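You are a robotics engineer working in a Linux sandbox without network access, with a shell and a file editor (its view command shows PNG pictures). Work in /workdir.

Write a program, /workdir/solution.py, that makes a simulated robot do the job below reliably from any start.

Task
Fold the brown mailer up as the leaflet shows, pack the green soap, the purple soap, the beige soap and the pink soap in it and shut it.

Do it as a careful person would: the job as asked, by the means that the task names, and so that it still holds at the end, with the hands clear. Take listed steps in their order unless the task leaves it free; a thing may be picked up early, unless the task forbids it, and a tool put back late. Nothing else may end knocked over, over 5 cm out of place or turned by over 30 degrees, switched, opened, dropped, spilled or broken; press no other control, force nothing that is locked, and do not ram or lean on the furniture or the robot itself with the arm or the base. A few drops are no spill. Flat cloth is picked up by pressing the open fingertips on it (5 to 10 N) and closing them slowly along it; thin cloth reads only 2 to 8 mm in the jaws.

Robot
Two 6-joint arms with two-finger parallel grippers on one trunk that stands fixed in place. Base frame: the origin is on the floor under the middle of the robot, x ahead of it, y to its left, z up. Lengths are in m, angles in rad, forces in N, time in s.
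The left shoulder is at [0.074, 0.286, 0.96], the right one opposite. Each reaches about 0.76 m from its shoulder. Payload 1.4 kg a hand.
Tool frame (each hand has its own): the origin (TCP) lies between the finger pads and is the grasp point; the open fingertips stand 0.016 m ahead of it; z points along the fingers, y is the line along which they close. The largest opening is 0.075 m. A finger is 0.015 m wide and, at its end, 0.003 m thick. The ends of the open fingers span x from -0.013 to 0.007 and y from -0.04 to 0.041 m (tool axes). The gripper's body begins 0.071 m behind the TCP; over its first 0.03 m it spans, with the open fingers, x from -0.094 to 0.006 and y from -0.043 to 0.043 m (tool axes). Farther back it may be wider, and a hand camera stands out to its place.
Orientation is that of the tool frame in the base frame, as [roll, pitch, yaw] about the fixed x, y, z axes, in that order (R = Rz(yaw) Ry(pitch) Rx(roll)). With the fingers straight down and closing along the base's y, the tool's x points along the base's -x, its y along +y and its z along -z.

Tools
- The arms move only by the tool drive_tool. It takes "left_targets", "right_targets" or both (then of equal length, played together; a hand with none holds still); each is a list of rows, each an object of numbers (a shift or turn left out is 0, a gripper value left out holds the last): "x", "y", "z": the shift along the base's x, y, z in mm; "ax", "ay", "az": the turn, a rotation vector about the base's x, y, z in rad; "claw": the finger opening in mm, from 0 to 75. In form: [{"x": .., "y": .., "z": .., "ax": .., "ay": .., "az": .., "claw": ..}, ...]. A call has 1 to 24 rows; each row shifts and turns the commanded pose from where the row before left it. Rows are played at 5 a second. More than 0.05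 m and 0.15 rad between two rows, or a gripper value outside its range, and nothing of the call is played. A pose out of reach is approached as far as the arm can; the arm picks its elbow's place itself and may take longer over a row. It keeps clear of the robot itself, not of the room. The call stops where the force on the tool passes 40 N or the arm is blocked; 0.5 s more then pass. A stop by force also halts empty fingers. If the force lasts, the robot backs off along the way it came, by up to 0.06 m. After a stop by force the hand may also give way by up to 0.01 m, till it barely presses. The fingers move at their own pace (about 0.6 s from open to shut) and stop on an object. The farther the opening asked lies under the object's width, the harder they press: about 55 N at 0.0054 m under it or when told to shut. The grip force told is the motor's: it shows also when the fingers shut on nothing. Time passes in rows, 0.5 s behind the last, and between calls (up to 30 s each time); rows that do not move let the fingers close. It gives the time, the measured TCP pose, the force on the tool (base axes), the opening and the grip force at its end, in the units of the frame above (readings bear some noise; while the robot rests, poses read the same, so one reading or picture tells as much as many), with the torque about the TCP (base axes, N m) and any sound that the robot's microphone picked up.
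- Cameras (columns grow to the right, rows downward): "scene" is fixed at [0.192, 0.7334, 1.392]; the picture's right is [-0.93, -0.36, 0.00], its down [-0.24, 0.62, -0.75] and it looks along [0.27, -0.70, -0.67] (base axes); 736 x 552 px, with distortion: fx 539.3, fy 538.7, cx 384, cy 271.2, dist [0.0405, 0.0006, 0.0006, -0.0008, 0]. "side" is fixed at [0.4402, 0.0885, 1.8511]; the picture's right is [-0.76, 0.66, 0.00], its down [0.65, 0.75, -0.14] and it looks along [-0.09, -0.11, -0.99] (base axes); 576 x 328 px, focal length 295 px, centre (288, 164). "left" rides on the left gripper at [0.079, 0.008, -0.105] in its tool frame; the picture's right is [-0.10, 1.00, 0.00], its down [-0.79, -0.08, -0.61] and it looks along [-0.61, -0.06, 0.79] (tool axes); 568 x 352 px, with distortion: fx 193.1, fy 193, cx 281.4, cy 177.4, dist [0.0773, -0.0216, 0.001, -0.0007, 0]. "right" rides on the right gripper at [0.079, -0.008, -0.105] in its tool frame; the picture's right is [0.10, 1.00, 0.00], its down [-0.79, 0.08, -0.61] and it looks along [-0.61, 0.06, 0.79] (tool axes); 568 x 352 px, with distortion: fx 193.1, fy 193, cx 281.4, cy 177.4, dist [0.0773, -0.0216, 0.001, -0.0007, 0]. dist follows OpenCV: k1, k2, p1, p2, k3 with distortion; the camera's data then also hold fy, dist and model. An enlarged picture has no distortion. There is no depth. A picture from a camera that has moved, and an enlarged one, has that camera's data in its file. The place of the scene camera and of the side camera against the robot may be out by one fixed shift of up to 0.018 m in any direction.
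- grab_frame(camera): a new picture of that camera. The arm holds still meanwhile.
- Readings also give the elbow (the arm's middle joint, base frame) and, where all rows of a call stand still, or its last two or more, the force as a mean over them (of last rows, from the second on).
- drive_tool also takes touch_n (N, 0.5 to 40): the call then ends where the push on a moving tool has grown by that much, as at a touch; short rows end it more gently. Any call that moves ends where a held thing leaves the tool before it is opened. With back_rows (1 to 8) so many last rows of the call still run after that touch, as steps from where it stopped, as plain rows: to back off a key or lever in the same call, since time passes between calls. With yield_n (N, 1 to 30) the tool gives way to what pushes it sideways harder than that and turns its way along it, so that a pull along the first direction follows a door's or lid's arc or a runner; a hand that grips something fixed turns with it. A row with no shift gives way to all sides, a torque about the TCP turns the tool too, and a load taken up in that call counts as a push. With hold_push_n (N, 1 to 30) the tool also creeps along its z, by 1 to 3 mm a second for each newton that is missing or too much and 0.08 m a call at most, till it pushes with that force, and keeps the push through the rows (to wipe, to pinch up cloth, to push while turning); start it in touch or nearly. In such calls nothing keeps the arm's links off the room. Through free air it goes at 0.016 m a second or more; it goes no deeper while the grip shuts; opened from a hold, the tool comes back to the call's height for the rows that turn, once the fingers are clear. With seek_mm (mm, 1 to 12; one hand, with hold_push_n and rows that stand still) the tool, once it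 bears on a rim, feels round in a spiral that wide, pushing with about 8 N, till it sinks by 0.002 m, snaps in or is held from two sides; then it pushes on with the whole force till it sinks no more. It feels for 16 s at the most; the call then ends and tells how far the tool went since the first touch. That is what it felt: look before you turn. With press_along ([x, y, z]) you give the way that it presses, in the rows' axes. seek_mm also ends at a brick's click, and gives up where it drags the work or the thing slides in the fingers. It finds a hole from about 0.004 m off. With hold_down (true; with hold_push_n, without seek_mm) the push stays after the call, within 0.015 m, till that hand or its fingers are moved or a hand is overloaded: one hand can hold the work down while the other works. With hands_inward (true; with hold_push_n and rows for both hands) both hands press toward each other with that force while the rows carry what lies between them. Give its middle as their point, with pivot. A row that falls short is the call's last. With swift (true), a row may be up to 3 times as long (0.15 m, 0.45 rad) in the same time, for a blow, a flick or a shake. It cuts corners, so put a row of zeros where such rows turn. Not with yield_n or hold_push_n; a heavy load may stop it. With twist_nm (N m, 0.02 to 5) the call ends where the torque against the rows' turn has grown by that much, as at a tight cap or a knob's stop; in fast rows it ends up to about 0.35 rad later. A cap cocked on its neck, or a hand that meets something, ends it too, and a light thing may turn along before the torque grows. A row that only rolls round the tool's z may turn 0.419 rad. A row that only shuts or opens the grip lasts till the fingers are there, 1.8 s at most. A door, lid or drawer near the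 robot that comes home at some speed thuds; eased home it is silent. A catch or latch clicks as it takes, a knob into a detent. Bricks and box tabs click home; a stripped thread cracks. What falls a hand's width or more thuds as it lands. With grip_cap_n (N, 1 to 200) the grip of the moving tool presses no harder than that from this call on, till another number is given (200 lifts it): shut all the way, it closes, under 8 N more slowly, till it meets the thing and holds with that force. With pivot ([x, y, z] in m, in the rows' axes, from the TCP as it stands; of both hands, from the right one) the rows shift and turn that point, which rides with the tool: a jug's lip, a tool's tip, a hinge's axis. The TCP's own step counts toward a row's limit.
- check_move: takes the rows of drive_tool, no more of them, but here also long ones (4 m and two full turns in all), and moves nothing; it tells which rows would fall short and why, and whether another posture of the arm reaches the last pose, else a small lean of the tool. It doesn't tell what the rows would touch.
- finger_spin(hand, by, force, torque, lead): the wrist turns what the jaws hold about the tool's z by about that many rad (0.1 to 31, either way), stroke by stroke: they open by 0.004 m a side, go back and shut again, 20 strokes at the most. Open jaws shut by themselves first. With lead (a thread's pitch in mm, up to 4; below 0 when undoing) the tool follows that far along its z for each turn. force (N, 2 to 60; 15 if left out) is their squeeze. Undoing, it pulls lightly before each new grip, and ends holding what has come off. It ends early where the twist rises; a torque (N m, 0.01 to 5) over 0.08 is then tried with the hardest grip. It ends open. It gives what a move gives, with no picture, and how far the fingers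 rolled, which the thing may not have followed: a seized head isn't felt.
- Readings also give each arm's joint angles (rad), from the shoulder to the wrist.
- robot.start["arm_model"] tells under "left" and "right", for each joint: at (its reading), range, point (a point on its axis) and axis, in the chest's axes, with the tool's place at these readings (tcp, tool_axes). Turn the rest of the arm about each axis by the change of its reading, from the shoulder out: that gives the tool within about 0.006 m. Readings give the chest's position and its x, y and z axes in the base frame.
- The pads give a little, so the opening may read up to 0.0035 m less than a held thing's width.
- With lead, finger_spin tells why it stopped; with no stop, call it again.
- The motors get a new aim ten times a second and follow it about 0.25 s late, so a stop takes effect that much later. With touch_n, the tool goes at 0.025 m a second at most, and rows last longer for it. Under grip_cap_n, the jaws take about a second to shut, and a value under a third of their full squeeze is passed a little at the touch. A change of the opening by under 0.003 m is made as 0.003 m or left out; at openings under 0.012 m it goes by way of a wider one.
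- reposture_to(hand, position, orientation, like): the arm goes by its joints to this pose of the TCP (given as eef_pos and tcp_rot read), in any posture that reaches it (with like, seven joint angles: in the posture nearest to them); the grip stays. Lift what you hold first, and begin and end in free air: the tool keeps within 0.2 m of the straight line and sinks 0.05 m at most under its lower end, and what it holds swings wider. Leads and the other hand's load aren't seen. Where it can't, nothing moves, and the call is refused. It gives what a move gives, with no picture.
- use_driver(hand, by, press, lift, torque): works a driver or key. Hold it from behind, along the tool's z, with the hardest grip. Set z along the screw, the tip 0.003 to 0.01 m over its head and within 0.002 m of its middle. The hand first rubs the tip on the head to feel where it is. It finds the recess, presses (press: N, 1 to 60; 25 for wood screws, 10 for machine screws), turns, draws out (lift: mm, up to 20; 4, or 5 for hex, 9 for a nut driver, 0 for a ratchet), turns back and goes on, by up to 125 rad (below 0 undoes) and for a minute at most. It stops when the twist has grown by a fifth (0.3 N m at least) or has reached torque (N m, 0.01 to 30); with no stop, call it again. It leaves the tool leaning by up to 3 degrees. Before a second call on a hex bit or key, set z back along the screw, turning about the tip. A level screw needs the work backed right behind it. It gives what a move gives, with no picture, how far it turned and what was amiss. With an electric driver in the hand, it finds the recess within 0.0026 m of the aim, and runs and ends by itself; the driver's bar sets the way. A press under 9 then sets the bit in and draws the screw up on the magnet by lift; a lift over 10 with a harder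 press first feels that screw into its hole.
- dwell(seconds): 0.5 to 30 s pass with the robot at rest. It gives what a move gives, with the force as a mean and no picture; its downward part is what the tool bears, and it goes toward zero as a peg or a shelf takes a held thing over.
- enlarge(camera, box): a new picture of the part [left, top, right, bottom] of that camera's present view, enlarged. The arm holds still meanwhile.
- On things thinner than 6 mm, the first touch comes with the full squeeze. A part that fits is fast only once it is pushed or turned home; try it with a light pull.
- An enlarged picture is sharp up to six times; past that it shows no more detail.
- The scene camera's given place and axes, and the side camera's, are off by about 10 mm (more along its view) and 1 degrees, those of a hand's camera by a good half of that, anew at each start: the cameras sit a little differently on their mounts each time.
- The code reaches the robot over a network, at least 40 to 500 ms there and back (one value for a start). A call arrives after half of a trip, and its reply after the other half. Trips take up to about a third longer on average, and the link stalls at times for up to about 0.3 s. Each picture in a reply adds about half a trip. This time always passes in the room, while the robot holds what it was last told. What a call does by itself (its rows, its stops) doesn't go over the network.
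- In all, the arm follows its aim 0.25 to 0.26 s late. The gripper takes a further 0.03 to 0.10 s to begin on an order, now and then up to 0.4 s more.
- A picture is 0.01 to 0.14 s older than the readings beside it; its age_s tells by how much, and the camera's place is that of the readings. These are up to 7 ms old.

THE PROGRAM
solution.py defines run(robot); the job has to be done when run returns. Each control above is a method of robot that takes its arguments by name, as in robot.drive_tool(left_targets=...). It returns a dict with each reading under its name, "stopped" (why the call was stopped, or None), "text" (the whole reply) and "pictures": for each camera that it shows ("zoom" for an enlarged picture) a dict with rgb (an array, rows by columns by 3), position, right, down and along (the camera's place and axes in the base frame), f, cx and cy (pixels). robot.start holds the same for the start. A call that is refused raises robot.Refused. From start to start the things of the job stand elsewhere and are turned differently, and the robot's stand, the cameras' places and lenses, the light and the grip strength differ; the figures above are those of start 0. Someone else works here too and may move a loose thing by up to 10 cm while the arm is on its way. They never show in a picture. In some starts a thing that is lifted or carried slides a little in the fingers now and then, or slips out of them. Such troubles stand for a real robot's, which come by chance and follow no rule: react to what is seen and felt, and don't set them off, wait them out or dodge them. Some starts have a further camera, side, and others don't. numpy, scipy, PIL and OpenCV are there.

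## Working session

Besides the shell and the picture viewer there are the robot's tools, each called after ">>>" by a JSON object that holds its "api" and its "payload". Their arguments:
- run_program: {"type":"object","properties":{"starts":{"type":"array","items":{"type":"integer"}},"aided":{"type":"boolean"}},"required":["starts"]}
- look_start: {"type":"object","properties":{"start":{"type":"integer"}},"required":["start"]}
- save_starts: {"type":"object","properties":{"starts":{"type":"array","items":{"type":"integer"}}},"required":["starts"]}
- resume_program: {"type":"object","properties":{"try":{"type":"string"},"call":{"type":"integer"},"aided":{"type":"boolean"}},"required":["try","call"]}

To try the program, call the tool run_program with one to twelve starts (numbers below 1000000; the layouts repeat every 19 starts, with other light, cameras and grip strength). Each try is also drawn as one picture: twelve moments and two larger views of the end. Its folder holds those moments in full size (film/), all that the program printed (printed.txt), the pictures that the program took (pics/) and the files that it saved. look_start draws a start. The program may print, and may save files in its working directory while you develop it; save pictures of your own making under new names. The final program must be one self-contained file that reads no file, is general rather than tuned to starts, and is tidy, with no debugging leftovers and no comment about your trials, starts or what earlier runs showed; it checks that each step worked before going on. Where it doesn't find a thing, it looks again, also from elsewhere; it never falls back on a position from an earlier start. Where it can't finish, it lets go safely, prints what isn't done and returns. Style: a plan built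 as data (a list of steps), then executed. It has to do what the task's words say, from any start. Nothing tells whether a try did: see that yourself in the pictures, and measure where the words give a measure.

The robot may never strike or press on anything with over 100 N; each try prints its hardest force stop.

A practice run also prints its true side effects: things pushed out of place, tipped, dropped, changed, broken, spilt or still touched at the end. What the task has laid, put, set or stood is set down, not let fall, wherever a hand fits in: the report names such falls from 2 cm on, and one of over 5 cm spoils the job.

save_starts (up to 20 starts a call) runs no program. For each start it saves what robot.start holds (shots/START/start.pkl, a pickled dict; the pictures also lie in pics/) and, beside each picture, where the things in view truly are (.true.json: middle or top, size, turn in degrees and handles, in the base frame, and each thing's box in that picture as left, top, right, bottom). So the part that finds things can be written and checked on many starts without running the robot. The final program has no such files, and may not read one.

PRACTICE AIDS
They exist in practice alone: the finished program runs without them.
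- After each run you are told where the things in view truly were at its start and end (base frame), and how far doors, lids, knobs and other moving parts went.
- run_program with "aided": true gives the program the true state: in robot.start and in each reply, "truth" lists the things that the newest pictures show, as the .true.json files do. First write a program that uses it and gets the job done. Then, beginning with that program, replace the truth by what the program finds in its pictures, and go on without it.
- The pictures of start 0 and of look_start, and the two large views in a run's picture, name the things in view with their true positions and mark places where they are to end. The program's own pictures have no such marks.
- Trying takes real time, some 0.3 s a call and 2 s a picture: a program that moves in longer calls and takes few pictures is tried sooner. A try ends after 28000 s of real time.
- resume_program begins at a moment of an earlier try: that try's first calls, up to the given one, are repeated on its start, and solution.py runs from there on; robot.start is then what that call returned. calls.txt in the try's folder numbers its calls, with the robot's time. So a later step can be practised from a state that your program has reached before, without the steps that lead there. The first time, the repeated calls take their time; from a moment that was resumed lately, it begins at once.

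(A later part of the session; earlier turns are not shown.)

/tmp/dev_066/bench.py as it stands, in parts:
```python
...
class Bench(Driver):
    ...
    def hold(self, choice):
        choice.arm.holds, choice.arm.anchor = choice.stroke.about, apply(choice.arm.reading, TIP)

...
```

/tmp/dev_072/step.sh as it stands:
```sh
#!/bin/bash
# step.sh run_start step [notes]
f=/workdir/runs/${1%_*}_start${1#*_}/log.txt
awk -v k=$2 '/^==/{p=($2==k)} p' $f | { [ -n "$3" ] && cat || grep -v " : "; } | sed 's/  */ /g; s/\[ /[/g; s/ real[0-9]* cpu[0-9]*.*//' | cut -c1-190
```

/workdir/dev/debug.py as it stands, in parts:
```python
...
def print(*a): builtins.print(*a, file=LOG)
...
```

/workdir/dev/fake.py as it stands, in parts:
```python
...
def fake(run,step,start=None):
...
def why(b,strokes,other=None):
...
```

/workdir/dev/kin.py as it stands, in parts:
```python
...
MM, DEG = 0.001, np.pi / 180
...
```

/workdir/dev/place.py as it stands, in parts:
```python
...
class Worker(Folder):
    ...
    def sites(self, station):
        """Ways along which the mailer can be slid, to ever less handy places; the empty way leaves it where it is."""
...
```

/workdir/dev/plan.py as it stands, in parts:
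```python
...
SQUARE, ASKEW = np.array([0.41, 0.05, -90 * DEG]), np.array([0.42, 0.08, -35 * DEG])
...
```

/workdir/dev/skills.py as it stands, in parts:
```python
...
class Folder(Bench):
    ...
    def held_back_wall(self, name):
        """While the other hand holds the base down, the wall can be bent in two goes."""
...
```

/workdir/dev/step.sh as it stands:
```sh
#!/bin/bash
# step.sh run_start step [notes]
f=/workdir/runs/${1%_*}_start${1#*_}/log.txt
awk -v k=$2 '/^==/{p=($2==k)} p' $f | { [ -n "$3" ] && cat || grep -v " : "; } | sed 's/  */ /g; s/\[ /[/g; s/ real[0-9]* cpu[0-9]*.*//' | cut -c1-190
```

```bash
cd /workdir; for a in "2 5" "5 10" "5 11" "13 10" "13 11"; do set -- $a; echo "#### $a"; dev/step.sh 081_$1 $2 | head -42; done
```

```text
#### 2 5
== 5 s7 c202 t339
 c202 held_back_wall at[370 129 -119] r s-1.1 z[-1 -4 -9] x[0 -9 4] | hold l s2.8 z[1 2 -10] x[10 0 1]
 c204 look l 0.96 d0.9
 c212 look r 0.97 d2.1
 c224 . twisted tip[87. 57.7 39.1] w1.5 g60 F[-1 2 -5] bw=23(48)
 c238 survey 0.97 d16.8 b=21 fw=77(76) M(359,140,21,-115,21)
== 5 s8 c238 t400
folding the back wall: the hands can't get at it
 c241 survey 0.98 d0.1
== 5 s9 c241 t432
folding the back wall: the hands can't get at it
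 c243 survey 0.98 d0.2
== 5 s10 c243 t432
folding the back wall: the hands can't get at it
 c245 survey 0.99 d0.1
== 5 s11 c245 t432
folding the back wall: the hands can't get at it
== 5 s12 c245 end
#### 5 10
== 10 s15 c565 t1203
 c565 carry at[430 103 -94] r s3.0 z[-2 0 -10] x[10 0 -2] 
 c567 look r 0.86 d2.7 rfe=83(87)
 c578 . carried miss[-3.1 -1. -4.4] tip[72.7 -56.9 24.3] w2.0 g50 F[-1 -1 7] M(405,105,2,-74,1)
 c586 survey 0.91 d6.4 fw=90 M(409,110,0,-74,0)
 c586 ironing at[410 110 -74] r s0.7 z[-4 0 -9] x[-9 0 4] | hold l s1.6 z[0 1 -10] x[0 -10 -1]
 c589 look l 0.82 d0.6 lfe=81(86)
 c601 . twisted tip[-83.1 31.2 31.2] w1.7 g50 F[0 1 -11] bw=90(89) lbe=89(93) M(406,114,0,-78,0)
 c603 survey 0.89 d13.2 row=48
 c605 look r 0.95 d3.1 rwtT=3(7)
 c609 . iron [-0.2 0.1 0. ] tip[168.1 8.4 63.6] w0.0 g37 F[-2 1 -3] bw=52(89) row=52(44) rwtT=58(7) riw=13(1)
 c611 . iron [-0.3 0.1 0. ] tip[128.9 7.1 80.5] w0.0 g37 F[-2 1 -1] row=52(64)
 c613 . iron [-0.3 0. 0. ] tip[105.3 6.8 88.4] w0.0 g36 F[-3 1 0] row=52(78)
 c615 . iron [-0.4 0. 0. ] tip[80.3 4.2 86.3] w0.0 g37 F[-3 1 -2] rbe=86(90) row=52(90) rwtT=58(13) riw=13(5)
 c617 . iron [-0.4 0.1 0. ] tip[63.1 8.1 80.5] w0.0 g37 F[-5 3 -3] rwtT=58(31) riw=13(13)
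 c619 . iron [-0.4 0.2 0. ] tip[51.3 9.1 69.5] w0.0 g37 F[-5 1 -4] rwtT=58(60)
 c621 . iron [-0.6 0.1 0. ] tip[42.3 3.2 55.4] w0.0 g37 F[-1 0 -3] rfe=83(90) rwtT=58(89) riw=13(7)
 c623 . press [-0.6 2.9 -12. ] tip[43.4 3.6 53.7] w0.0 g37 F[0 0 -11] rwtT=58(94) riw=13(3)
 c625 . press [-0.4 2. -20. ] tip[44.7 3.5 52.4] w0.0 g37 F[0 1 -16]
 ! c626 right ft [0.0, 0.6, 31.5] mine [-2.1 -3. -24.3]
 c627 . press [-0.3 1.5 -28. ] tip[46.2 2.9 48.9] w0.0 g37 F[3 -3 -24] rwtT=58(96)
 c629 . ironed tip[47.4 3.1 48.6] w0.0 g37 F[3 -3 -24] row=52(87)
 c638 survey 0.98 d16.0 b=45 fw=90(86) bw=47 rfe=83(84) row=51(51) rwtT=52(58) riw=9(2) lbe=89(88) M(423,108,40,-69,45)
#### 5 11
== 11 s16 c638 t1351
rolling the right wall in: the hands can't get at it
 c642 survey 0.98 d0.3
== 11 s17 c642 t1367
rolling the right wall in: the hands can't get at it
 c644 survey 0.98 d0.1
== 11 s18 c644 t1367
rolling the right wall in: the hands can't get at it
 c646 survey 0.98 d0.1
== 11 s19 c646 t1367
rolling the right wall in: the hands can't get at it
 c648 survey 0.98 d0.1
== 11 s20 c648 t1367
rolling the right wall in: the hands can't get at it
 c650 survey 0.97 d0.1
== 11 s21 c650 t1367
rolling the right wall in: the hands can't get at it
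 c652 survey 0.98 d0.1
== 11 s22 c652 t1367
rolling the right wall in: the hands can't get at it
== 11 s23 c652 end
#### 13 10
== 10 s15 c550 t1025
 c550 carry at[451 173 -99] l s2.9 z[0 0 -10] x[-10 0 0] 
 c554 look l 0.78 d1.1 bw=39(38)
 c561 . carried miss[0.4 -0.8 -2.5] tip[82.3 -63.7 25.9] w2.0 g55 F[0 -2 0] M(442,133,0,-90,0)
 c569 survey 0.91 d2.5 lid=-3
 c569 ironing at[433 131 -90] r s0.9 z[-5 2 -8] x[-8 -4 4] | hold l s1.5 z[0 1 -10] x[0 -10 -1]
 c572 look l 0.78 d1.6
 c583 . twisted tip[-84.5 35.4 31.7] w1.6 g55 F[-1 -13 3] bw=90(88) lbe=88(94) M(441,141,0,-95,0)
 c585 survey 0.94 d16.2
 c587 look r 0.88 d1.2
 c591 . iron [-1.2 -0.3 0. ] tip[165.5 -10.5 65.1] w0.0 g39 F[-2 2 -2] bw=52(88) rwtT=58(1) riw=13(1)
 c593 . iron [-1.3 -0.3 0. ] tip[129.8 -13. 80. ] w0.0 g38 F[-1 0 1] row=52(66)
 c595 . iron [-1.4 -0.2 0. ] tip[107.2 -13.1 88.8] w0.0 g39 F[0 0 2] row=52(81)
 c597 . iron [-1.4 -0.2 0. ] tip[81.2 -12.2 86.4] w0.0 g39 F[-3 1 -1] rfe=84(90) row=52(90) rwtT=58(10) riw=13(8)
 c599 . iron [-1.5 -0.1 0. ] tip[64.7 -12.2 76.4] w0.0 g39 F[-5 2 -2] rbe=88(90) rwtT=58(33) riw=13(13)
 c601 . iron [-1.6 -0.1 0. ] tip[51.5 -12.2 66.4] w0.0 g39 F[-4 1 -2] rwtT=58(65)
 c603 . iron [-1.6 -0.1 0. ] tip[46.2 -15.4 56.4] w0.0 g39 F[0 -1 -3] rwtT=58(86) riw=13(7)
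 c605 . press [0.2 3. -12. ] tip[45.1 -18.1 54.3] w0.0 g39 F[0 0 -12]
 c607 . press [0.2 2. -20. ] tip[45.7 -17.4 54.2] w0.0 g38 F[1 0 -20] rwtT=58(89) riw=13(4)
 !! c608 stopped: stopped in row 2 (right hand): the arm was blocked; the commanded pose is now the measured one
 [('l', array([468.6, 216.6, 775.5]), [0.3, 1.9, 0.3]), ('r', array([413.6, 88.3, 804.3]), [-1.1, -0.9, 3.5])]
 !! c612 stopped: stopped in row 5 (right hand): the arm was blocked; the commanded pose is now the measured one
 [('l', array([468.5, 216.6, 775.7]), [-0.4, -0.3, 0.7]), ('r', array([405. , 85.7, 805.8]), [-0.7, -0.2, 3.3])]
 !! c616 stopped: stopped in row 5 (right hand): the arm was blocked; the commanded pose is now the measured one
 [('l', array([468.2, 216.1, 775.5]), [0.7, 0.8, -0.1]), ('r', array([404.3, 84.8, 804.7]), [-0.1, -0.6, 1.6])]
creasing the top of the right wall: stopped in row 5 (right hand): the arm was blocked; the commanded pose is now the measured one
 c628 survey 0.94 d15.1 b=31 bw=48 rbe=88(87) rfe=84(87) row=50(51) rwtT=52(55) riw=8(2) lbe=85 M(449,158,28,-97,29)
#### 13 11
== 11 s16 c628 t1152
rolling the right wall in: the hands can't get at it
 c632 survey 0.93 d1.5
== 11 s17 c632 t1164
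rolling the right wall in: the hands can't get at it
 c634 survey 0.93 d0.2
== 11 s18 c634 t1164
rolling the right wall in: the hands can't get at it
 c636 survey 0.93 d0.1
== 11 s19 c636 t1164
rolling the right wall in: the hands can't get at it
 c638 survey 0.94 d0.1 rwtT=49(55)
== 11 s20 c638 t1164
rolling the right wall in: the hands can't get at it
 c640 survey 0.94 d0.1
== 11 s21 c640 t1164
rolling the right wall in: the hands can't get at it
 c642 survey 0.93 d0.1
== 11 s22 c642 t1164
rolling the right wall in: the hands can't get at it
== 11 s23 c642 end
```

```bash
cd /workdir; cat dev/track.py
```

```text
# ---------------------------------------------------------------- finding the cameras, the hands and the mailer

def edge_search(image, uv, normals, reach, blur, hidden=None):
    """Along each normal, within reach pixels: where the image falls most steeply, and by how much."""
    most = np.ceil(np.max(reach)) + 1
    steps = np.arange(-most, most + 0.1, 0.5 if most < 10 else 1)
    grid = uv[:, None] + steps[:, None] * normals[:, None]
    fall = -np.gradient(sample(cv2.GaussianBlur(image, (0, 0), blur), grid), steps, axis=1) * (blur + 0.6)
    away = steps / np.reshape(reach, (-1, 1))
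    fall *= np.where(np.abs(away) <= 1, 1 - 0.4 * away ** 2, 0)
    if hidden is not None:
        fall *= sample(hidden, grid) < 0.1
    return peak(fall, steps)


def picture_normals(view, camera, points, tangents, outward):
    """The points' pixels, and there the unit normals of their edges, on the outward side."""
    uv = view.project(points, camera)
    along = view.project(points + tangents * MM, camera) - uv
    normals = unit(along[:, ::-1] * [1, -1])
    return uv, normals * np.sign((normals * (view.project(points + outward * MM, camera) - uv)).sum(1))[:, None]


def find_mount(nominal, shots):
    """The hand camera's pose in its tool frame, from the fingers' outlines in pictures at several openings."""
    z = np.r_[np.linspace(-36, 10, 24), 15]
    is_tip = np.tile(z > 14, 2)
    side, z = np.repeat([1, -1], len(z)), np.tile(z, 2)
    thickness = np.interp(z, PAD_Z, PAD_THICKNESS) * np.where(is_tip, 0.5, 1)
    mount, spread = nominal, np.array([0.005, 0.005, 0.01, 0.008, 0.008, 0.008])
    for reach in (22, 14, 8, 5, 4, 3, 3):
        seen = []
        for view, opening in shots:
            points = np.column_stack([6 + 0 * z, side * (opening / MM / 2 + thickness), z]) * MM
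            slope = (np.interp(z + 1, PAD_Z, PAD_THICKNESS) - thickness) * side
            uv, normals = picture_normals(view, mount, points, np.column_stack([0 * z, slope, 1 + 0 * z]), side[:, None] * EY)
            normals[is_tip] = unit(uv[is_tip] - view.project(points[is_tip] - [0, 0, 2 * MM], mount))
            darkness = -np.minimum(view.rgb.max(2), 2 * np.median(view.rgb[-25:, 200:360].max(2)) + 60)
            offset, strength = edge_search(darkness, uv, normals, np.where(is_tip, 2 * reach, reach), 0.7)
            good = (strength > 6) & (~is_tip | (reach < 10))
            seen.append((view, points[good], (uv + offset[:, None] * normals)[good], normals[good] * (1 + is_tip[good, None])))

        def misfit(d):
            off = [((view.project(p, nudge(nominal, d)) - uv) * n).sum(1) / (0.12 * reach) for view, p, uv, n in seen]
            return np.concatenate(off + [d / spread])
        begin = np.r_[(inv(nominal) @ mount)[:3, 3], rotvec((inv(nominal) @ mount)[:3, :3])]
        fit = least_squares(misfit, begin, loss="soft_l1" if reach > 6 else "cauchy", x_scale=0.003)
        mount = nudge(nominal, fit.x)
    return mount, np.sum(np.abs(fit.fun[:-6]) < 2.5) / len(z) / len(shots)


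def tints(rgb):
    """For each pixel, how warm and how green its colour is, whatever its brightness."""
    sharp, soft = (np.log(cv2.GaussianBlur(rgb, (0, 0), blur) + 8) for blur in (0.7, 1.3))
    return np.dstack([sharp[..., 0] - sharp[..., 2], soft @ np.float32([-0.5, 1, -0.5])])


class Sight:
    """A hand camera's picture, sorted into card, other things, and what the robot itself may hide."""

    def __init__(self, arm, view, other):
        self.arm, self.q, self.view, self.tints = arm, arm.q + arm.give(arm.q, arm.order), view, tints(view.rgb)
        self.brown = view.rgb[..., 0] - view.rgb[..., 2]
        self.hidden = np.ones_like(self.brown)
        self.hidden[3:-3, 3:-3] = 0
        own = np.vstack([shape(arm.opening).skin, apply(arm.load.held @ frame(rot(-EZ * arm.load.turn)), SOAP_SKIN) if arm.load else NOTHING])
        points = np.vstack([apply(arm.pose(), own[own[:, 2] > -0.095]), arm_cloud(other, other.pose()[None], other.opening)])
        local = apply(inv(self.camera()), points)
        for uv, depth in zip(view.pixels(local), local[:, 2]):
            if depth > 0.02:
                cv2.circle(self.hidden, (round(uv[0]), round(uv[1])), round(2 + 0.008 * view.focal[0] / depth), 1, -1)
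        self.card_tint = self.warmest() if arm.card_tint is None else arm.card_tint
        warmer, greener = np.moveaxis(self.tints - np.float32(self.card_tint), -1, 0)
        self.card = np.clip(1.5 + warmer / 0.28, 0, 1) * (np.abs(greener) < 0.11)

    def warmest(self):
        """The tint of the warm patches on the table, before it is known where the card lies."""
        tint, seen = from_above(self, self.tints)
        tint = tint[seen & (np.abs(MAP[..., :2] - (0.45, 0.15)) < (0.25, 0.4)).all(-1)]
        return np.median(tint[tint[:, 0] >= min(np.quantile(tint[:, 0], 0.2) + 0.33, tint[:, 0].max())], 0)

    def camera(self, errors=None):
        return self.arm.placed(self.q, errors) @ self.arm.mount

    def silhouette(self, frames, scale, camera=None):
        """The part of the picture, at this scale, that the mailer would fill."""
        local = inv(self.camera() if camera is None else camera) @ frames
        T = local[BLANK.rim_owner]
        points = turned(T[:, :3, :3], BLANK.rim) + T[:, :3, 3]
        mask = np.zeros((self.view.size[::-1] * scale).astype(int), np.uint8)
        for face in (-HALF_CARD, HALF_CARD) if scale > 1 else (0,):
            p = points + face * T[:, :3, 2]
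            uv = np.round(((self.view.pixels(p) + 0.5) * scale - 0.5) * 16).astype(np.int32)
            for rim, ahead in zip(np.split(uv, BLANK.rim_ends), np.split(p[:, 2] > 0.015, BLANK.rim_ends)):
                if ahead.sum() > 2:
                    cv2.fillPoly(mask, [rim[ahead]], 1, shift=4)
        return mask

    def gains(self, frames):
        """At half the scale, what it speaks for a model that it covers each pixel."""
        _, blobs = cv2.connectedComponents((self.card > 0.5).astype(np.uint8))
        own = np.isin(blobs, blobs[self.silhouette(frames, 1) > 0])
        gain = (self.card * (1 + 0.8 * own) - 1) * (1 - self.hidden)
        return 4 * cv2.resize(gain.astype(np.float32), None, fx=0.5, fy=0.5, interpolation=cv2.INTER_AREA)


class Tracker:
    """A Kalman filter over the errors of both arms, the mailer's place and its folds, fed with its silhouettes."""

    MAILER, PLACE, FOLDS = slice(2 * ERRORS, None), slice(2 * ERRORS, 2 * ERRORS + 3), slice(2 * ERRORS + 3, None)

    def __init__(self, arms):
        self.arms = arms
        self.state = np.r_[ERROR_MEAN, ERROR_MEAN, np.zeros(3 + len(BLANK.names))]
        self.cov = np.diag(np.r_[ERROR_SPREAD, ERROR_SPREAD, 0.03, 0.03, 0.1, np.zeros(len(BLANK.names))] ** 2)
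        self.slots = {hand: np.arange(ERRORS) + i * ERRORS for i, hand in enumerate(HANDS)}
        self.last = {hand: arm.q for hand, arm in arms.items()}
        self.locked = np.zeros(len(BLANK.names), bool)
        self.rivals = []        # other folds that the last job may have left
        self.adopt(self.state)

    def adopt(self, state):
        self.state, self.place, self.folds = state, state[self.PLACE], state[self.FOLDS]
        for hand, arm in self.arms.items():
            arm.errors = state[self.slots[hand][0]:self.slots[hand][-1] + 1]

    def box(self):
        return on_table(*self.place)

    def frames(self, folds=None):
        return BLANK.frames(self.box(), self.folds if folds is None else folds)

    def doubt(self, slid=0, creases=(), by=8 * DEG):
        """Allow for the mailer having slid and turned, and for these creases having changed."""
        spread = np.zeros(len(self.state))
        spread[self.PLACE] = slid, slid, 10 * slid
        spread[self.FOLDS][list(creases)] = by
        spread[self.FOLDS][self.locked] = 0
        self.cov = self.cov + np.diag(spread ** 2)

    def pin(self, creases, angles):
        """These creases are known to stand at these angles."""
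        slots, self.folds[creases] = self.FOLDS.start + np.array(creases), angles
        self.cov[slots], self.cov[:, slots] = 0, 0

    def age(self, arm):
        """What was left over of an arm's error fades as its posture changes."""
        kept = np.exp(-0.05 - norm(arm.q - self.last[arm.hand]) / 0.6)
        slots, self.last[arm.hand] = self.slots[arm.hand][LEFTOVER], arm.q
        self.state[slots] *= kept
        self.cov[slots] *= kept
        self.cov[:, slots] *= kept
        self.cov[slots, slots] += (1 - kept ** 2) * ERROR_SPREAD[LEFTOVER] ** 2

    def search(self, sights, swung):
        """The state in which the mailer, shifted and with its creases swung, best covers the card in the pictures.
        What is far from what was expected needs the more evidence, the surer that was."""
        expected, spread = self.state[self.MAILER].copy(), np.sqrt(np.abs(np.diag(self.cov)[self.MAILER]))
        spread = np.maximum(spread, np.r_[5 * MM, 5 * MM, np.full(len(spread) - 2, 2 * DEG)])
        seen = [(sight, sight.camera(), sight.gains(self.frames())) for sight in sights]
        wide, loose = ([], []) if swung is None else ([i for i in swung if not self.locked[i]], np.nonzero(~self.locked)[0])

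        @functools.cache
        def worth(x):
            if x[3] and not LEAST_TILT < x[3] < x[3 + BACK] + LEAST_TILT:
                return -np.inf
            frames = BLANK.frames(on_table(*x[:3]), np.array(x[3:]))
            covered = sum(gain[sight.silhouette(frames, 0.5, camera) > 0].sum() for sight, camera, gain in seen)
            return covered - 45 * np.log1p(((x - expected) / spread) ** 2).sum()

        def varied(x, i, values):
            return max((x[:i] + (value,) + x[i + 1:] for value in (x[i], *values)), key=worth)

        def polished(x, step, creases=()):
            for _ in range(4):
                begun = x
                for i in [0, 1, 2, *(3 + crease for crease in creases)]:
                    size = MM if i < 2 else 0.5 * DEG if i == 2 else DEG
                    x = varied(x, i, x[i] + step * size * np.array([-1, 1, -2, 2, -3, 3] if i < 3 else [-1, 1, -2, 2]))
                if x[:3] == begun[:3]:
                    break
            return x
        beam = sorted({polished(polished((*expected[:3], *folds), 16), 6) for folds in (expected[3:], *self.rivals)}, key=worth)
        for _ in wide[:4]:
            swings = {varied(x, 3 + i, np.arange(-36 * ("ear" in BLANK.names[i]), 170, 12) * DEG) for x in beam for i in wide} - set(beam)
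            better = {polished(x, 5, wide) for x in sorted(swings, key=worth)[-4:]}
            beam = sorted(better.union(beam), key=worth)[-3:]
        best = np.array(polished(polished(beam[-1], 3, loose), 1.5, loose))
        self.cov = self.cov + np.diag(np.r_[np.zeros(2 * ERRORS), np.minimum(np.abs(best - expected), 3 * spread)] ** 2)
        if not best[3]:
            self.pin([BASE], 0)
        return np.r_[self.state[:2 * ERRORS], best]

    def outline(self, sight):
        """The mailer's outline as the camera should see it: pixels, normals, and how each moves with the state."""
        arm, view, camera, frames = sight.arm, sight.view, sight.camera(), self.frames()
        own = np.tile(np.nonzero(~BLANK.at_root)[0], 2)
        owner = BLANK.owner[own]
        R = frames[owner, :3, :3]
        points, along = turned(R, BLANK.points[own]) + frames[owner, :3, 3], turned(R, np.cross(BLANK.normals[own], EZ))
        aside = np.cross(along, unit(camera[:3, 3] - points)) * np.repeat([1, -1], len(own) // 2)[:, None]
        broadside, aside = norm(aside), unit(aside)
        faces = R[:, :, 2] * np.sign((R[:, :, 2] * aside).sum(1))[:, None]
        points = points + HALF_CARD * np.where((BLANK.beyond[own] < 0)[:, None], faces, aside)
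        uv, normals = picture_normals(view, camera, points, along, aside)
        mask = sight.silhouette(frames, 2).astype(np.float32)
        keep = view.holds(uv) & (sample(sight.hidden, uv) < 0.1) & (broadside > 0.35)
        for beyond in (0.9, 2, 3.5):
            keep &= sample(mask, 2 * (uv + beyond * normals) + 0.5) < 0.5
        points, uv, normals, owner = points[keep], uv[keep], normals[keep], owner[keep]
        slope = np.column_stack([((view.project(points + 1e-5 * e, camera) - uv) * normals).sum(1) / 1e-5 for e in np.eye(3)])
        lines = np.hstack([slope, np.cross(points, slope)])
        H = np.zeros((len(points), len(self.state)))
        for slot, change in zip(self.slots[arm.hand], np.eye(ERRORS) * 1e-5):
            motion = sight.camera(arm.errors + change) @ inv(camera)
            H[:, slot] = -lines @ np.r_[motion[:3, 3], rotvec(motion[:3, :3])] / 1e-5
        H[:, self.PLACE] = np.column_stack([slope[:, :2], lines @ np.r_[np.cross(self.box()[:3, 3], EZ), EZ]])
        hinges, ways = BLANK.hinges(frames)
        H[:, self.FOLDS] = lines @ np.hstack([np.cross(hinges, ways), ways]).T * BLANK.carries.T[owner]
        return uv, normals, H

    def fit(self, sights, guess):
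        """Suit the state to the outlines in the pictures; gives the share of them that is found where it should be."""
        prior, prior_cov = self.state.copy(), self.cov
        self.adopt(guess)
        for most in (20, 12, 8, 5, 3, 3):
            rows = []
            for sight in sights:
                uv, normals, H = self.outline(sight)
                if len(uv):
                    reach = np.minimum(most, 3 + 3 * np.sqrt(np.abs(((H @ prior_cov) * H).sum(1))))
                    image = sight.brown if most < 5 else 20 * sight.card
                    offset, strength = edge_search(image, uv, normals, reach, 0.7 + most / 30, sight.hidden)
                    inner, outer = (sample(sight.card, uv + (offset + k)[:, None] * normals) for k in (-1.5, 3))
                    rows.append((H, offset, reach, (strength > 2.5) & (inner > 0.3) & (outer < 0.5)))
            if not rows:
                return 0.5
            H, offset, reach, found = map(np.concatenate, zip(*rows))
            wanted, change, noise = offset + H @ (self.state - prior), self.state - prior, 0.2 + reach / 8
            for slack in (3, 2, 1, 1):
                weights = found / (1 + ((wanted - H @ change) / noise / slack) ** 2) ** 2 / (3 * noise) ** 2
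                cov = np.linalg.solve(np.eye(len(prior)) + prior_cov @ (H.T * weights) @ H, prior_cov)
                change = cov @ (H.T * weights) @ wanted
            self.adopt(prior + change)
        self.cov = (cov + cov.T) / 2
        return (np.sum(found & (np.abs(wanted - H @ change) < 1.3)) + 5) / (len(found) + 10)

    def update(self, sights, swung=None, least=0.7):
        """Take in pictures, after these creases may have swung; tells whether the mailer was made out in them."""
        for sight in sights:
            self.age(sight.arm)
        state, cov = self.state.copy(), self.cov
        self.share = self.fit(sights, self.search(sights, swung))
        if self.share < least:
            self.adopt(state)
            self.cov = cov
            return False
        if self.folds[BASE] <= LEAST_TILT:
            self.pin([BASE], 0)
        for sight in sights:
            inside = cv2.erode(sight.silhouette(self.frames(), 1), np.ones((5, 5))) > sight.hidden
            if sight.arm.card_tint is None and inside.sum() > 500:
                sight.arm.card_tint = np.median(sight.tints[inside], 0)
        return True
```

```bash
cd /workdir; cat > /tmp/a.py <<'E'
import sys; sys.path.insert(0,'/workdir/dev')
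from fake import *
for st,sn in ((2,8),(5,16),(13,16)):
    b=fake('081',sn,st); print(st,b.tracker.place*[1e3,1e3,1/DEG],b.tracker.folds/DEG)
    job=b.held_back_wall('back wall'); why(b,job.strokes[:6:2]); why(b,job.hold.strokes)
    print([np.round(p[-1]*[100,100,1/DEG]).astype(int).tolist() if len(p) else [] for p in b.sites(SQUARE)])
E
python3 /tmp/a.py; sed -n 1,200p dev/kin.py | grep -n -i -A6 "range\|def leeway" | head -40
```

```text
2 [ 353.9  140.4 -115.4] [21.  76.8 21.2 -0.  -0.5 86.6 -1.2  0.2  0.1  0.   0.  86.7  0.   0.5  0.   0.   0.3]
[0. 0.] n46 | l reach8 +trunk8 clear11 best3.9 both4 [5.  5.  5.  3.5] | r reach0 +trunk0 clear11 best3.9 both0
[0. 0.] n46 | l reach8 +trunk8 clear11 best3.4 both5 [5.  4.6 4.6 3.2] | r reach0 +trunk0 clear11 best3.4 both0
[0. 0.] n46 | l reach8 +trunk0 clear12 best3.6 both0 | r reach24 +trunk2 clear12 best3.6 both0 [5.  5.  4.4 0. ]
[0. 0.] n74 | l reach61 +trunk36 clear44 best5.0 both17 [5. 5. 5.] | r reach16 +trunk0 clear44 best5.0 both0
[0. 0.] n74 | l reach63 +trunk63 clear44 best5.0 both38 [5. 5. 5.] | r reach12 +trunk3 clear44 best5.0 both3 [5. 5. 5.]
[0. 0.] n74 | l reach58 +trunk28 clear39 best5.0 both15 [5. 5. 5.] | r reach18 +trunk0 clear39 best5.0 both0
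[0. 0.] n74 | l reach61 +trunk61 clear39 best5.0 both36 [5. 5. 5.] | r reach11 +trunk11 clear39 best5.0 both5 [5. 5. 5.]
[[], [35, 6, -95], [35, 6, -75], [35, 10, -95], [35, 6, -115], [35, 10, -115], [35, 10, -75], [35, 2, -115], [37, 4, -55], [39, 6, -135], [35, 14, -95], [39, 10, -135], [31, 6, -95], [31, 10, -95], [35, 8, -55], [31, 6, -75], [35, 14, -75], [35, 8, -135], [31, 8, -115], [37, 0, -55], [31, 4, -115], [31, 10, -75], [33, 4, -55], [35, 12, -135], [35, 12, -55], [31, 12, -115], [39, 14, -135], [31, 14, -95], [29, 2, -95], [39, 6, -35], [35, 18, -95], [31, 14, -75], [39, 2, -35], [35, 18, -115], [39, 8, -155], [39, 10, -35], [35, 6, -35], [35, 16, -135], [31, 16, -115], [35, 16, -55]]
5 [409.2 102.8 -69.2] [45.1 89.6 47.  -2.1 -0.4 86.4 83.2 50.5 52.4  8.7  0.  89.1 81.5 49.6  0.4  0.  -0.4]
[0. 0.] n46 | l reach17 +trunk17 clear3 best2.0 both3 [3.8 2.  2.  2. ] | r reach1 +trunk1 clear3 best2.0 both0 [ 0.   3.2 -0.8 -9.3]
[0. 0.] n46 | l reach17 +trunk17 clear3 best2.3 both3 [3.8 2.3 2.3 2.3] | r reach1 +trunk1 clear3 best2.3 both0 [ 0.   3.2 -0.4 -8.7]
[0. 0.] n46 | l reach13 +trunk13 clear0 best0.0 both0 [0. 0. 0. 0.] | r reach6 +trunk6 clear0 best0.0 both0 [ 0.   0.   0.  -1.9]
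[0. 0.] n74 | l reach7 +trunk7 clear27 best5.0 both0 [2.  0.8 0.8] | r reach0 +trunk0 clear12 best2.7 both0
[0. 0.] n74 | l reach7 +trunk7 clear26 best5.0 both0 [2.9 0.  0. ] | r reach0 +trunk0 clear18 best3.5 both0
[0. 0.] n74 | l reach7 +trunk7 clear28 best5.0 both2 [3.5 1.6 1.6] | r reach0 +trunk0 clear6 best2.0 both0
[0. 0.] n74 | l reach6 +trunk6 clear30 best5.0 both1 [3.6 1.1 1. ] | r reach0 +trunk0 clear23 best3.6 both0
[[], [41, 6, -79], [41, 10, -89], [45, 8, -69], [43, 4, -59], [41, 12, -109], [43, 8, -49], [45, 12, -69], [41, 14, -89], [41, 14, -69], [47, 6, -49], [43, 4, -39], [43, 12, -49], [47, 2, -49], [47, 10, -49], [45, 16, -79], [43, 0, -39], [41, 16, -109], [45, 16, -99], [43, 8, -29], [45, 16, -59], [41, 18, -89], [41, 18, -69], [47, 6, -29], [45, 16, -119], [43, 12, -29], [47, 2, -29], [47, 10, -29], [47, -2, -39], [49, 14, -49], [43, 4, -19], [43, 16, -39], [51, 10, -39], [43, 0, -19], [45, 20, -89], [41, 20, -109], [45, 20, -69], [51, 6, -29], [47, 14, -29], [49, 18, -59]]
13 [432.5 155.6 -96.5] [30.9 88.5 48.1 -2.6 -1.7 87.7 83.7 49.9 52.2  8.3  0.  84.9 81.9 49.   0.2  0.  -0.2]
[0. 0.] n46 | l reach10 +trunk10 clear3 best1.8 both3 [5.  1.8 1.8 1.8] | r reach0 +trunk0 clear3 best1.8 both0
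[0. 0.] n46 | l reach10 +trunk10 clear3 best2.0 both3 [5.  2.1 2.1 2. ] | r reach0 +trunk0 clear3 best2.0 both0
[0. 0.] n46 | l reach11 +trunk11 clear0 best0.0 both0 [0. 0. 0. 0.] | r reach8 +trunk8 clear0 best0.0 both0 [ 0.   0.   0.  -1.9]
[0. 0.] n74 | l reach0 +trunk0 clear29 best5.0 both0 | r reach6 +trunk6 clear29 best4.9 both1 [1.4 1.  1. ]
[0. 0.] n74 | l reach0 +trunk0 clear26 best5.0 both0 | r reach3 +trunk3 clear26 best4.9 both0 [2.2 0.  0. ]
[0. 0.] n74 | l reach5 +trunk5 clear28 best5.0 both0 [0. 0. 0.] | r reach7 +trunk7 clear28 best4.5 both0 [0. 0. 0.]
[0. 0.] n74 | l reach0 +trunk0 clear33 best5.0 both0 | r reach2 +trunk2 clear33 best5.0 both0 [0. 0. 0.]
[[], [43, 16, -77], [45, 12, -57], [47, 16, -87], [47, 16, -67], [43, 20, -97], [43, 20, -77], [47, 10, -37], [47, 20, -87], [51, 16, -77], [49, 14, -47], [47, 20, -67], [47, 18, -47], [45, 20, -127], [47, 14, -27], [51, 20, -87], [51, 18, -57], [47, 8, -17], [43, 24, -97], [53, 14, -47], [43, 24, -77], [51, 12, -27], [47, 18, -147], [47, 24, -97], [45, 24, -117], [47, 24, -77], [53, 20, -107], [47, 18, -27], [55, 10, -37], [47, 22, -47], [51, 22, -67], [49, 22, -127], [51, 18, -37], [45, 12, -7], [51, 24, -87], [47, 22, -147], [49, 12, -7], [51, 24, -107], [55, 18, -47], [45, 16, -7]]
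131:def leeway(q):
132-    """The least angle by which a joint stays off its stop, or the elbow off being stretched."""
133-    return np.minimum(np.minimum(q - LIMITS[:, 0], LIMITS[:, 1] - q).min(-1), 0.5 * (q[..., 2] - FORE_BEND - 0.25))
134-
135-
136-def chain(hand, q):
137-    """Tool poses for joint angles q, with a point on each joint's axis and those axes."""
--
166:    return sum((np.cross(at - p, -9.81 * mass * EZ) * ways).sum(1) * (np.arange(6) < borne_by) for at, mass, borne_by in parts)
```

```bash
cd /workdir; for a in "0 20" "16 20" "11 20"; do set -- $a; echo "#### $a"; dev/step.sh 081_$1 $2 | grep -v " look" | cut -c1-170| head -50; done
```

```text
#### 0 20
== 20 s29 c974 t1498
 c974 bend at[417 56 -83] l s3.8 z[5 2 -8] x[1 -10 -2] | hold r s1.6 z[0 10 -1] x[0 -1 -10]
 c991 . set miss[0.5 -1.5 1.3] tip[1.1 73.5 200.7] w0.0 g42 F[0 1 -1]
 c1005 survey 0.95 d38.1 lid=0(2) tf=3(2) M(383,22,0,-58,0)
== 20 s30 c1005 t1547
 c1005 bend at[392 25 -58] l s4.0 z[5 -2 -8] x[-8 -4 -4] | hold r s1.4 z[0 10 -1] x[0 -1 -10]
 c1022 . set miss[2.4 -0.9 5.2] tip[1.4 63.9 203.2] w0.0 g42 F[-1 1 4]
 c1033 . bent holder[-1.7 -2.2 -0. ] tip[2.2 25.5 149.3] w0.0 g42 F[0 -3 -6] tf=66(19) lwg=88(113) M(344,31,0,-83,0)
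 c1047 survey 0.86 d72.0 lid=-3(-1) tf=6(5) rwg=91(52) lwg=88(86) M(332,-1,0,-65,0)
== 20 s31 c1047 t1618
 c1047 carry at[341 2 -65] l s3.0 z[1 0 -10] x[-10 0 -1] 
 c1060 . carried miss[1.6 0.3 -1.8] tip[-2.2 10. 27.1] w2.0 g54 F[0 1 -3] M(393,37,0,-85,0)
 c1068 survey 0.84 d4.7
 c1068 bend at[400 41 -85] l s3.9 z[6 0 -8] x[-8 0 -6] | hold r s1.8 z[0 10 -1] x[0 -1 -10]
 c1087 . set miss[-0.5 -1.5 -0.2] tip[0.8 64.1 198.2] w0.0 g42 F[0 0 -1]
 c1098 . bent holder[-0.5 -2.9 -0. ] tip[8.5 48.4 160.1] w0.0 g42 F[0 -3 -9] tf=66(40) lwg=88(96) M(382,43,0,-95,0)
 c1113 survey 0.89 d86.1 tf=20(20) lwg=87(87) M(361,57,0,-108,0)
== 20 s32 c1113 t1738
 c1113 bend at[370 60 -108] l s3.6 z[4 2 -9] x[9 -4 3] | hold r s1.9 z[0 8 -6] x[0 6 8]
folding the tuck flap: the fingers missed the card
 c1126 survey 0.93 d2.0 rwg=55(53)
== 20 s33 c1126 t1762
 c1126 bend at[369 60 -108] l s4.0 z[0 2 -10] x[9 -4 -1] | hold r s1.3 z[-6 8 -2] x[1 -2 -10]
 c1141 . set miss[2. -0.7 0.9] tip[-0.2 57.9 199.4] w0.0 g42 F[0 1 -1]
 c1158 survey 0.92 d45.2 lid=3(1) rwg=55(70) M(312,34,0,-73,0)
== 20 s34 c1158 end
#### 16 20
== 20 s25 c947 t1673
 c947 bend at[412 49 -88] l s3.8 z[5 2 -8] x[1 -10 -2] | hold r s1.8 z[-1 10 -2] x[0 -2 -10]
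 c964 . set miss[-3.1 0. -6. ] tip[-0.8 69. 193.5] w0.0 g41 F[1 0 -1] tf=-2(2)
 c981 survey 0.89 d44.4 tf=7(2) M(373,17,0,-55,0)
== 20 s26 c981 t1733
 c981 carry at[379 11 -56] l s3.0 z[1 0 -10] x[-10 0 -1] 
 c995 . carried miss[-0.6 4.3 -1.7] tip[-102.7 18.7 27.3] w2.0 g54 F[3 0 5] M(391,57,1,-86,0)
 c1003 survey 0.93 d6.3
 c1003 bend at[399 50 -86] l s3.7 z[4 2 -9] x[7 -7 2] | hold r s2.2 z[1 10 -1] x[0 -1 -10]
 c1021 . set miss[-0.7 -1.1 1.1] tip[45.1 62.2 200.1] w0.0 g37 F[-1 0 0]
 c1032 . bent holder[-0.2 -9.7 -0. ] tip[57.5 31. 155.9] w0.0 g37 F[1 -2 -8] lid=1(3) tf=66(35) lwg=83(92) M(380,58,0,-97,0)
 c1045 survey 0.83 d0.0 lid=1(-1) tf=66(14) rwg=86(82) lwg=83(81) M(370,66,0,-106,0)
 c1048 survey 0.94 d67.2 lid=-3(-1) tf=15(14)
== 20 s27 c1048 t1862
 c1048 bend at[378 61 -107] r s4.1 z[-7 0 -7] x[5 -7 -5] | hold l s1.7 z[1 10 -2] x[0 -2 -10]
 c1064 . set miss[-1.7 0.8 -0.9] tip[-0.6 62.2 198.5] w0.0 g42 F[3 0 1]
 c1079 survey 0.86 d127.2 tf=27(18) rwg=83(82) M(349,112,0,-135,0)
== 20 s28 c1079 t1916
 c1079 carry at[356 108 -136] r s2.6 z[-4 0 -9] x[9 0 -4] 
 c1093 . carried miss[1.9 2.9 2.2] tip[-10. 3.4 31.3] w2.2 g54 F[1 3 -5] M(406,53,2,-95,1)
 c1100 survey 0.84 d0.0 M(409,57,0,-95,0)
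 c1103 survey 0.81 d1.8
 c1103 bend at[417 51 -95] l s4.0 z[5 2 -8] x[-5 -6 -5] | hold r s2.0 z[-1 10 -1] x[0 -1 -10]
 c1117 . set miss[0.3 -1.1 -0.9] tip[0.6 56.1 198. ] w0.0 g39 F[1 0 1]
 c1134 survey 0.98 d51.3 lid=1(0) tf=18(18) rwg=83(85) M(372,24,0,-66,0)
== 20 s29 c1134 t2019
 c1134 bend at[380 19 -66] l s4.0 z[3 3 -9] x[0 -10 -3] | hold r s1.5 z[-1 10 -2] x[0 -2 -10]
 c1151 . set miss[1. 0. 1.8] tip[0.5 55.1 201. ] w0.0 g39 F[-1 -1 3]
 c1168 survey 0.95 d53.3 rwg=83(85) M(356,-22,0,-38,0)
== 20 s30 c1168 end
#### 11 20
== 20 s27 c911 t1548
 c911 bend at[414 63 -84] l s3.9 z[5 2 -8] x[1 -10 -2] | hold r s1.8 z[0 10 -1] x[0 -1 -10]
 c927 . set miss[0.5 0.7 0.9] tip[-1.1 71.9 200.8] w0.0 g43 F[1 0 1]
 c944 survey 0.98 d39.5 tf=5(2) M(384,26,0,-58,0)
== 20 s28 c944 t1605
 c944 carry at[388 27 -58] l s3.0 z[1 0 -10] x[-10 0 -1] 
 c954 . carried miss[-3.5 0.5 -1.3] tip[-86.4 3. 27.4] w2.0 g57 F[-1 1 -1] M(400,47,0,-87,0)
 c962 survey 0.97 d0.2
 c962 bend at[403 48 -87] l s3.9 z[1 2 -10] x[9 -4 0] | hold r s1.6 z[0 10 -1] x[0 -1 -10]
 c981 . set miss[-2.4 -0.1 -0.3] tip[-1.8 59.5 198.6] w0.0 g44 F[0 -1 -1]
 c992 . bent holder[-0.8 -2. -0. ] tip[-1.2 19.5 147.1] w0.0 g43 F[2 0 -9] tf=66(124) lwg=88(93) M(393,51,0,-94,0)
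 c1007 survey 0.98 d26.2 tf=74(75) lwg=88(87)
```

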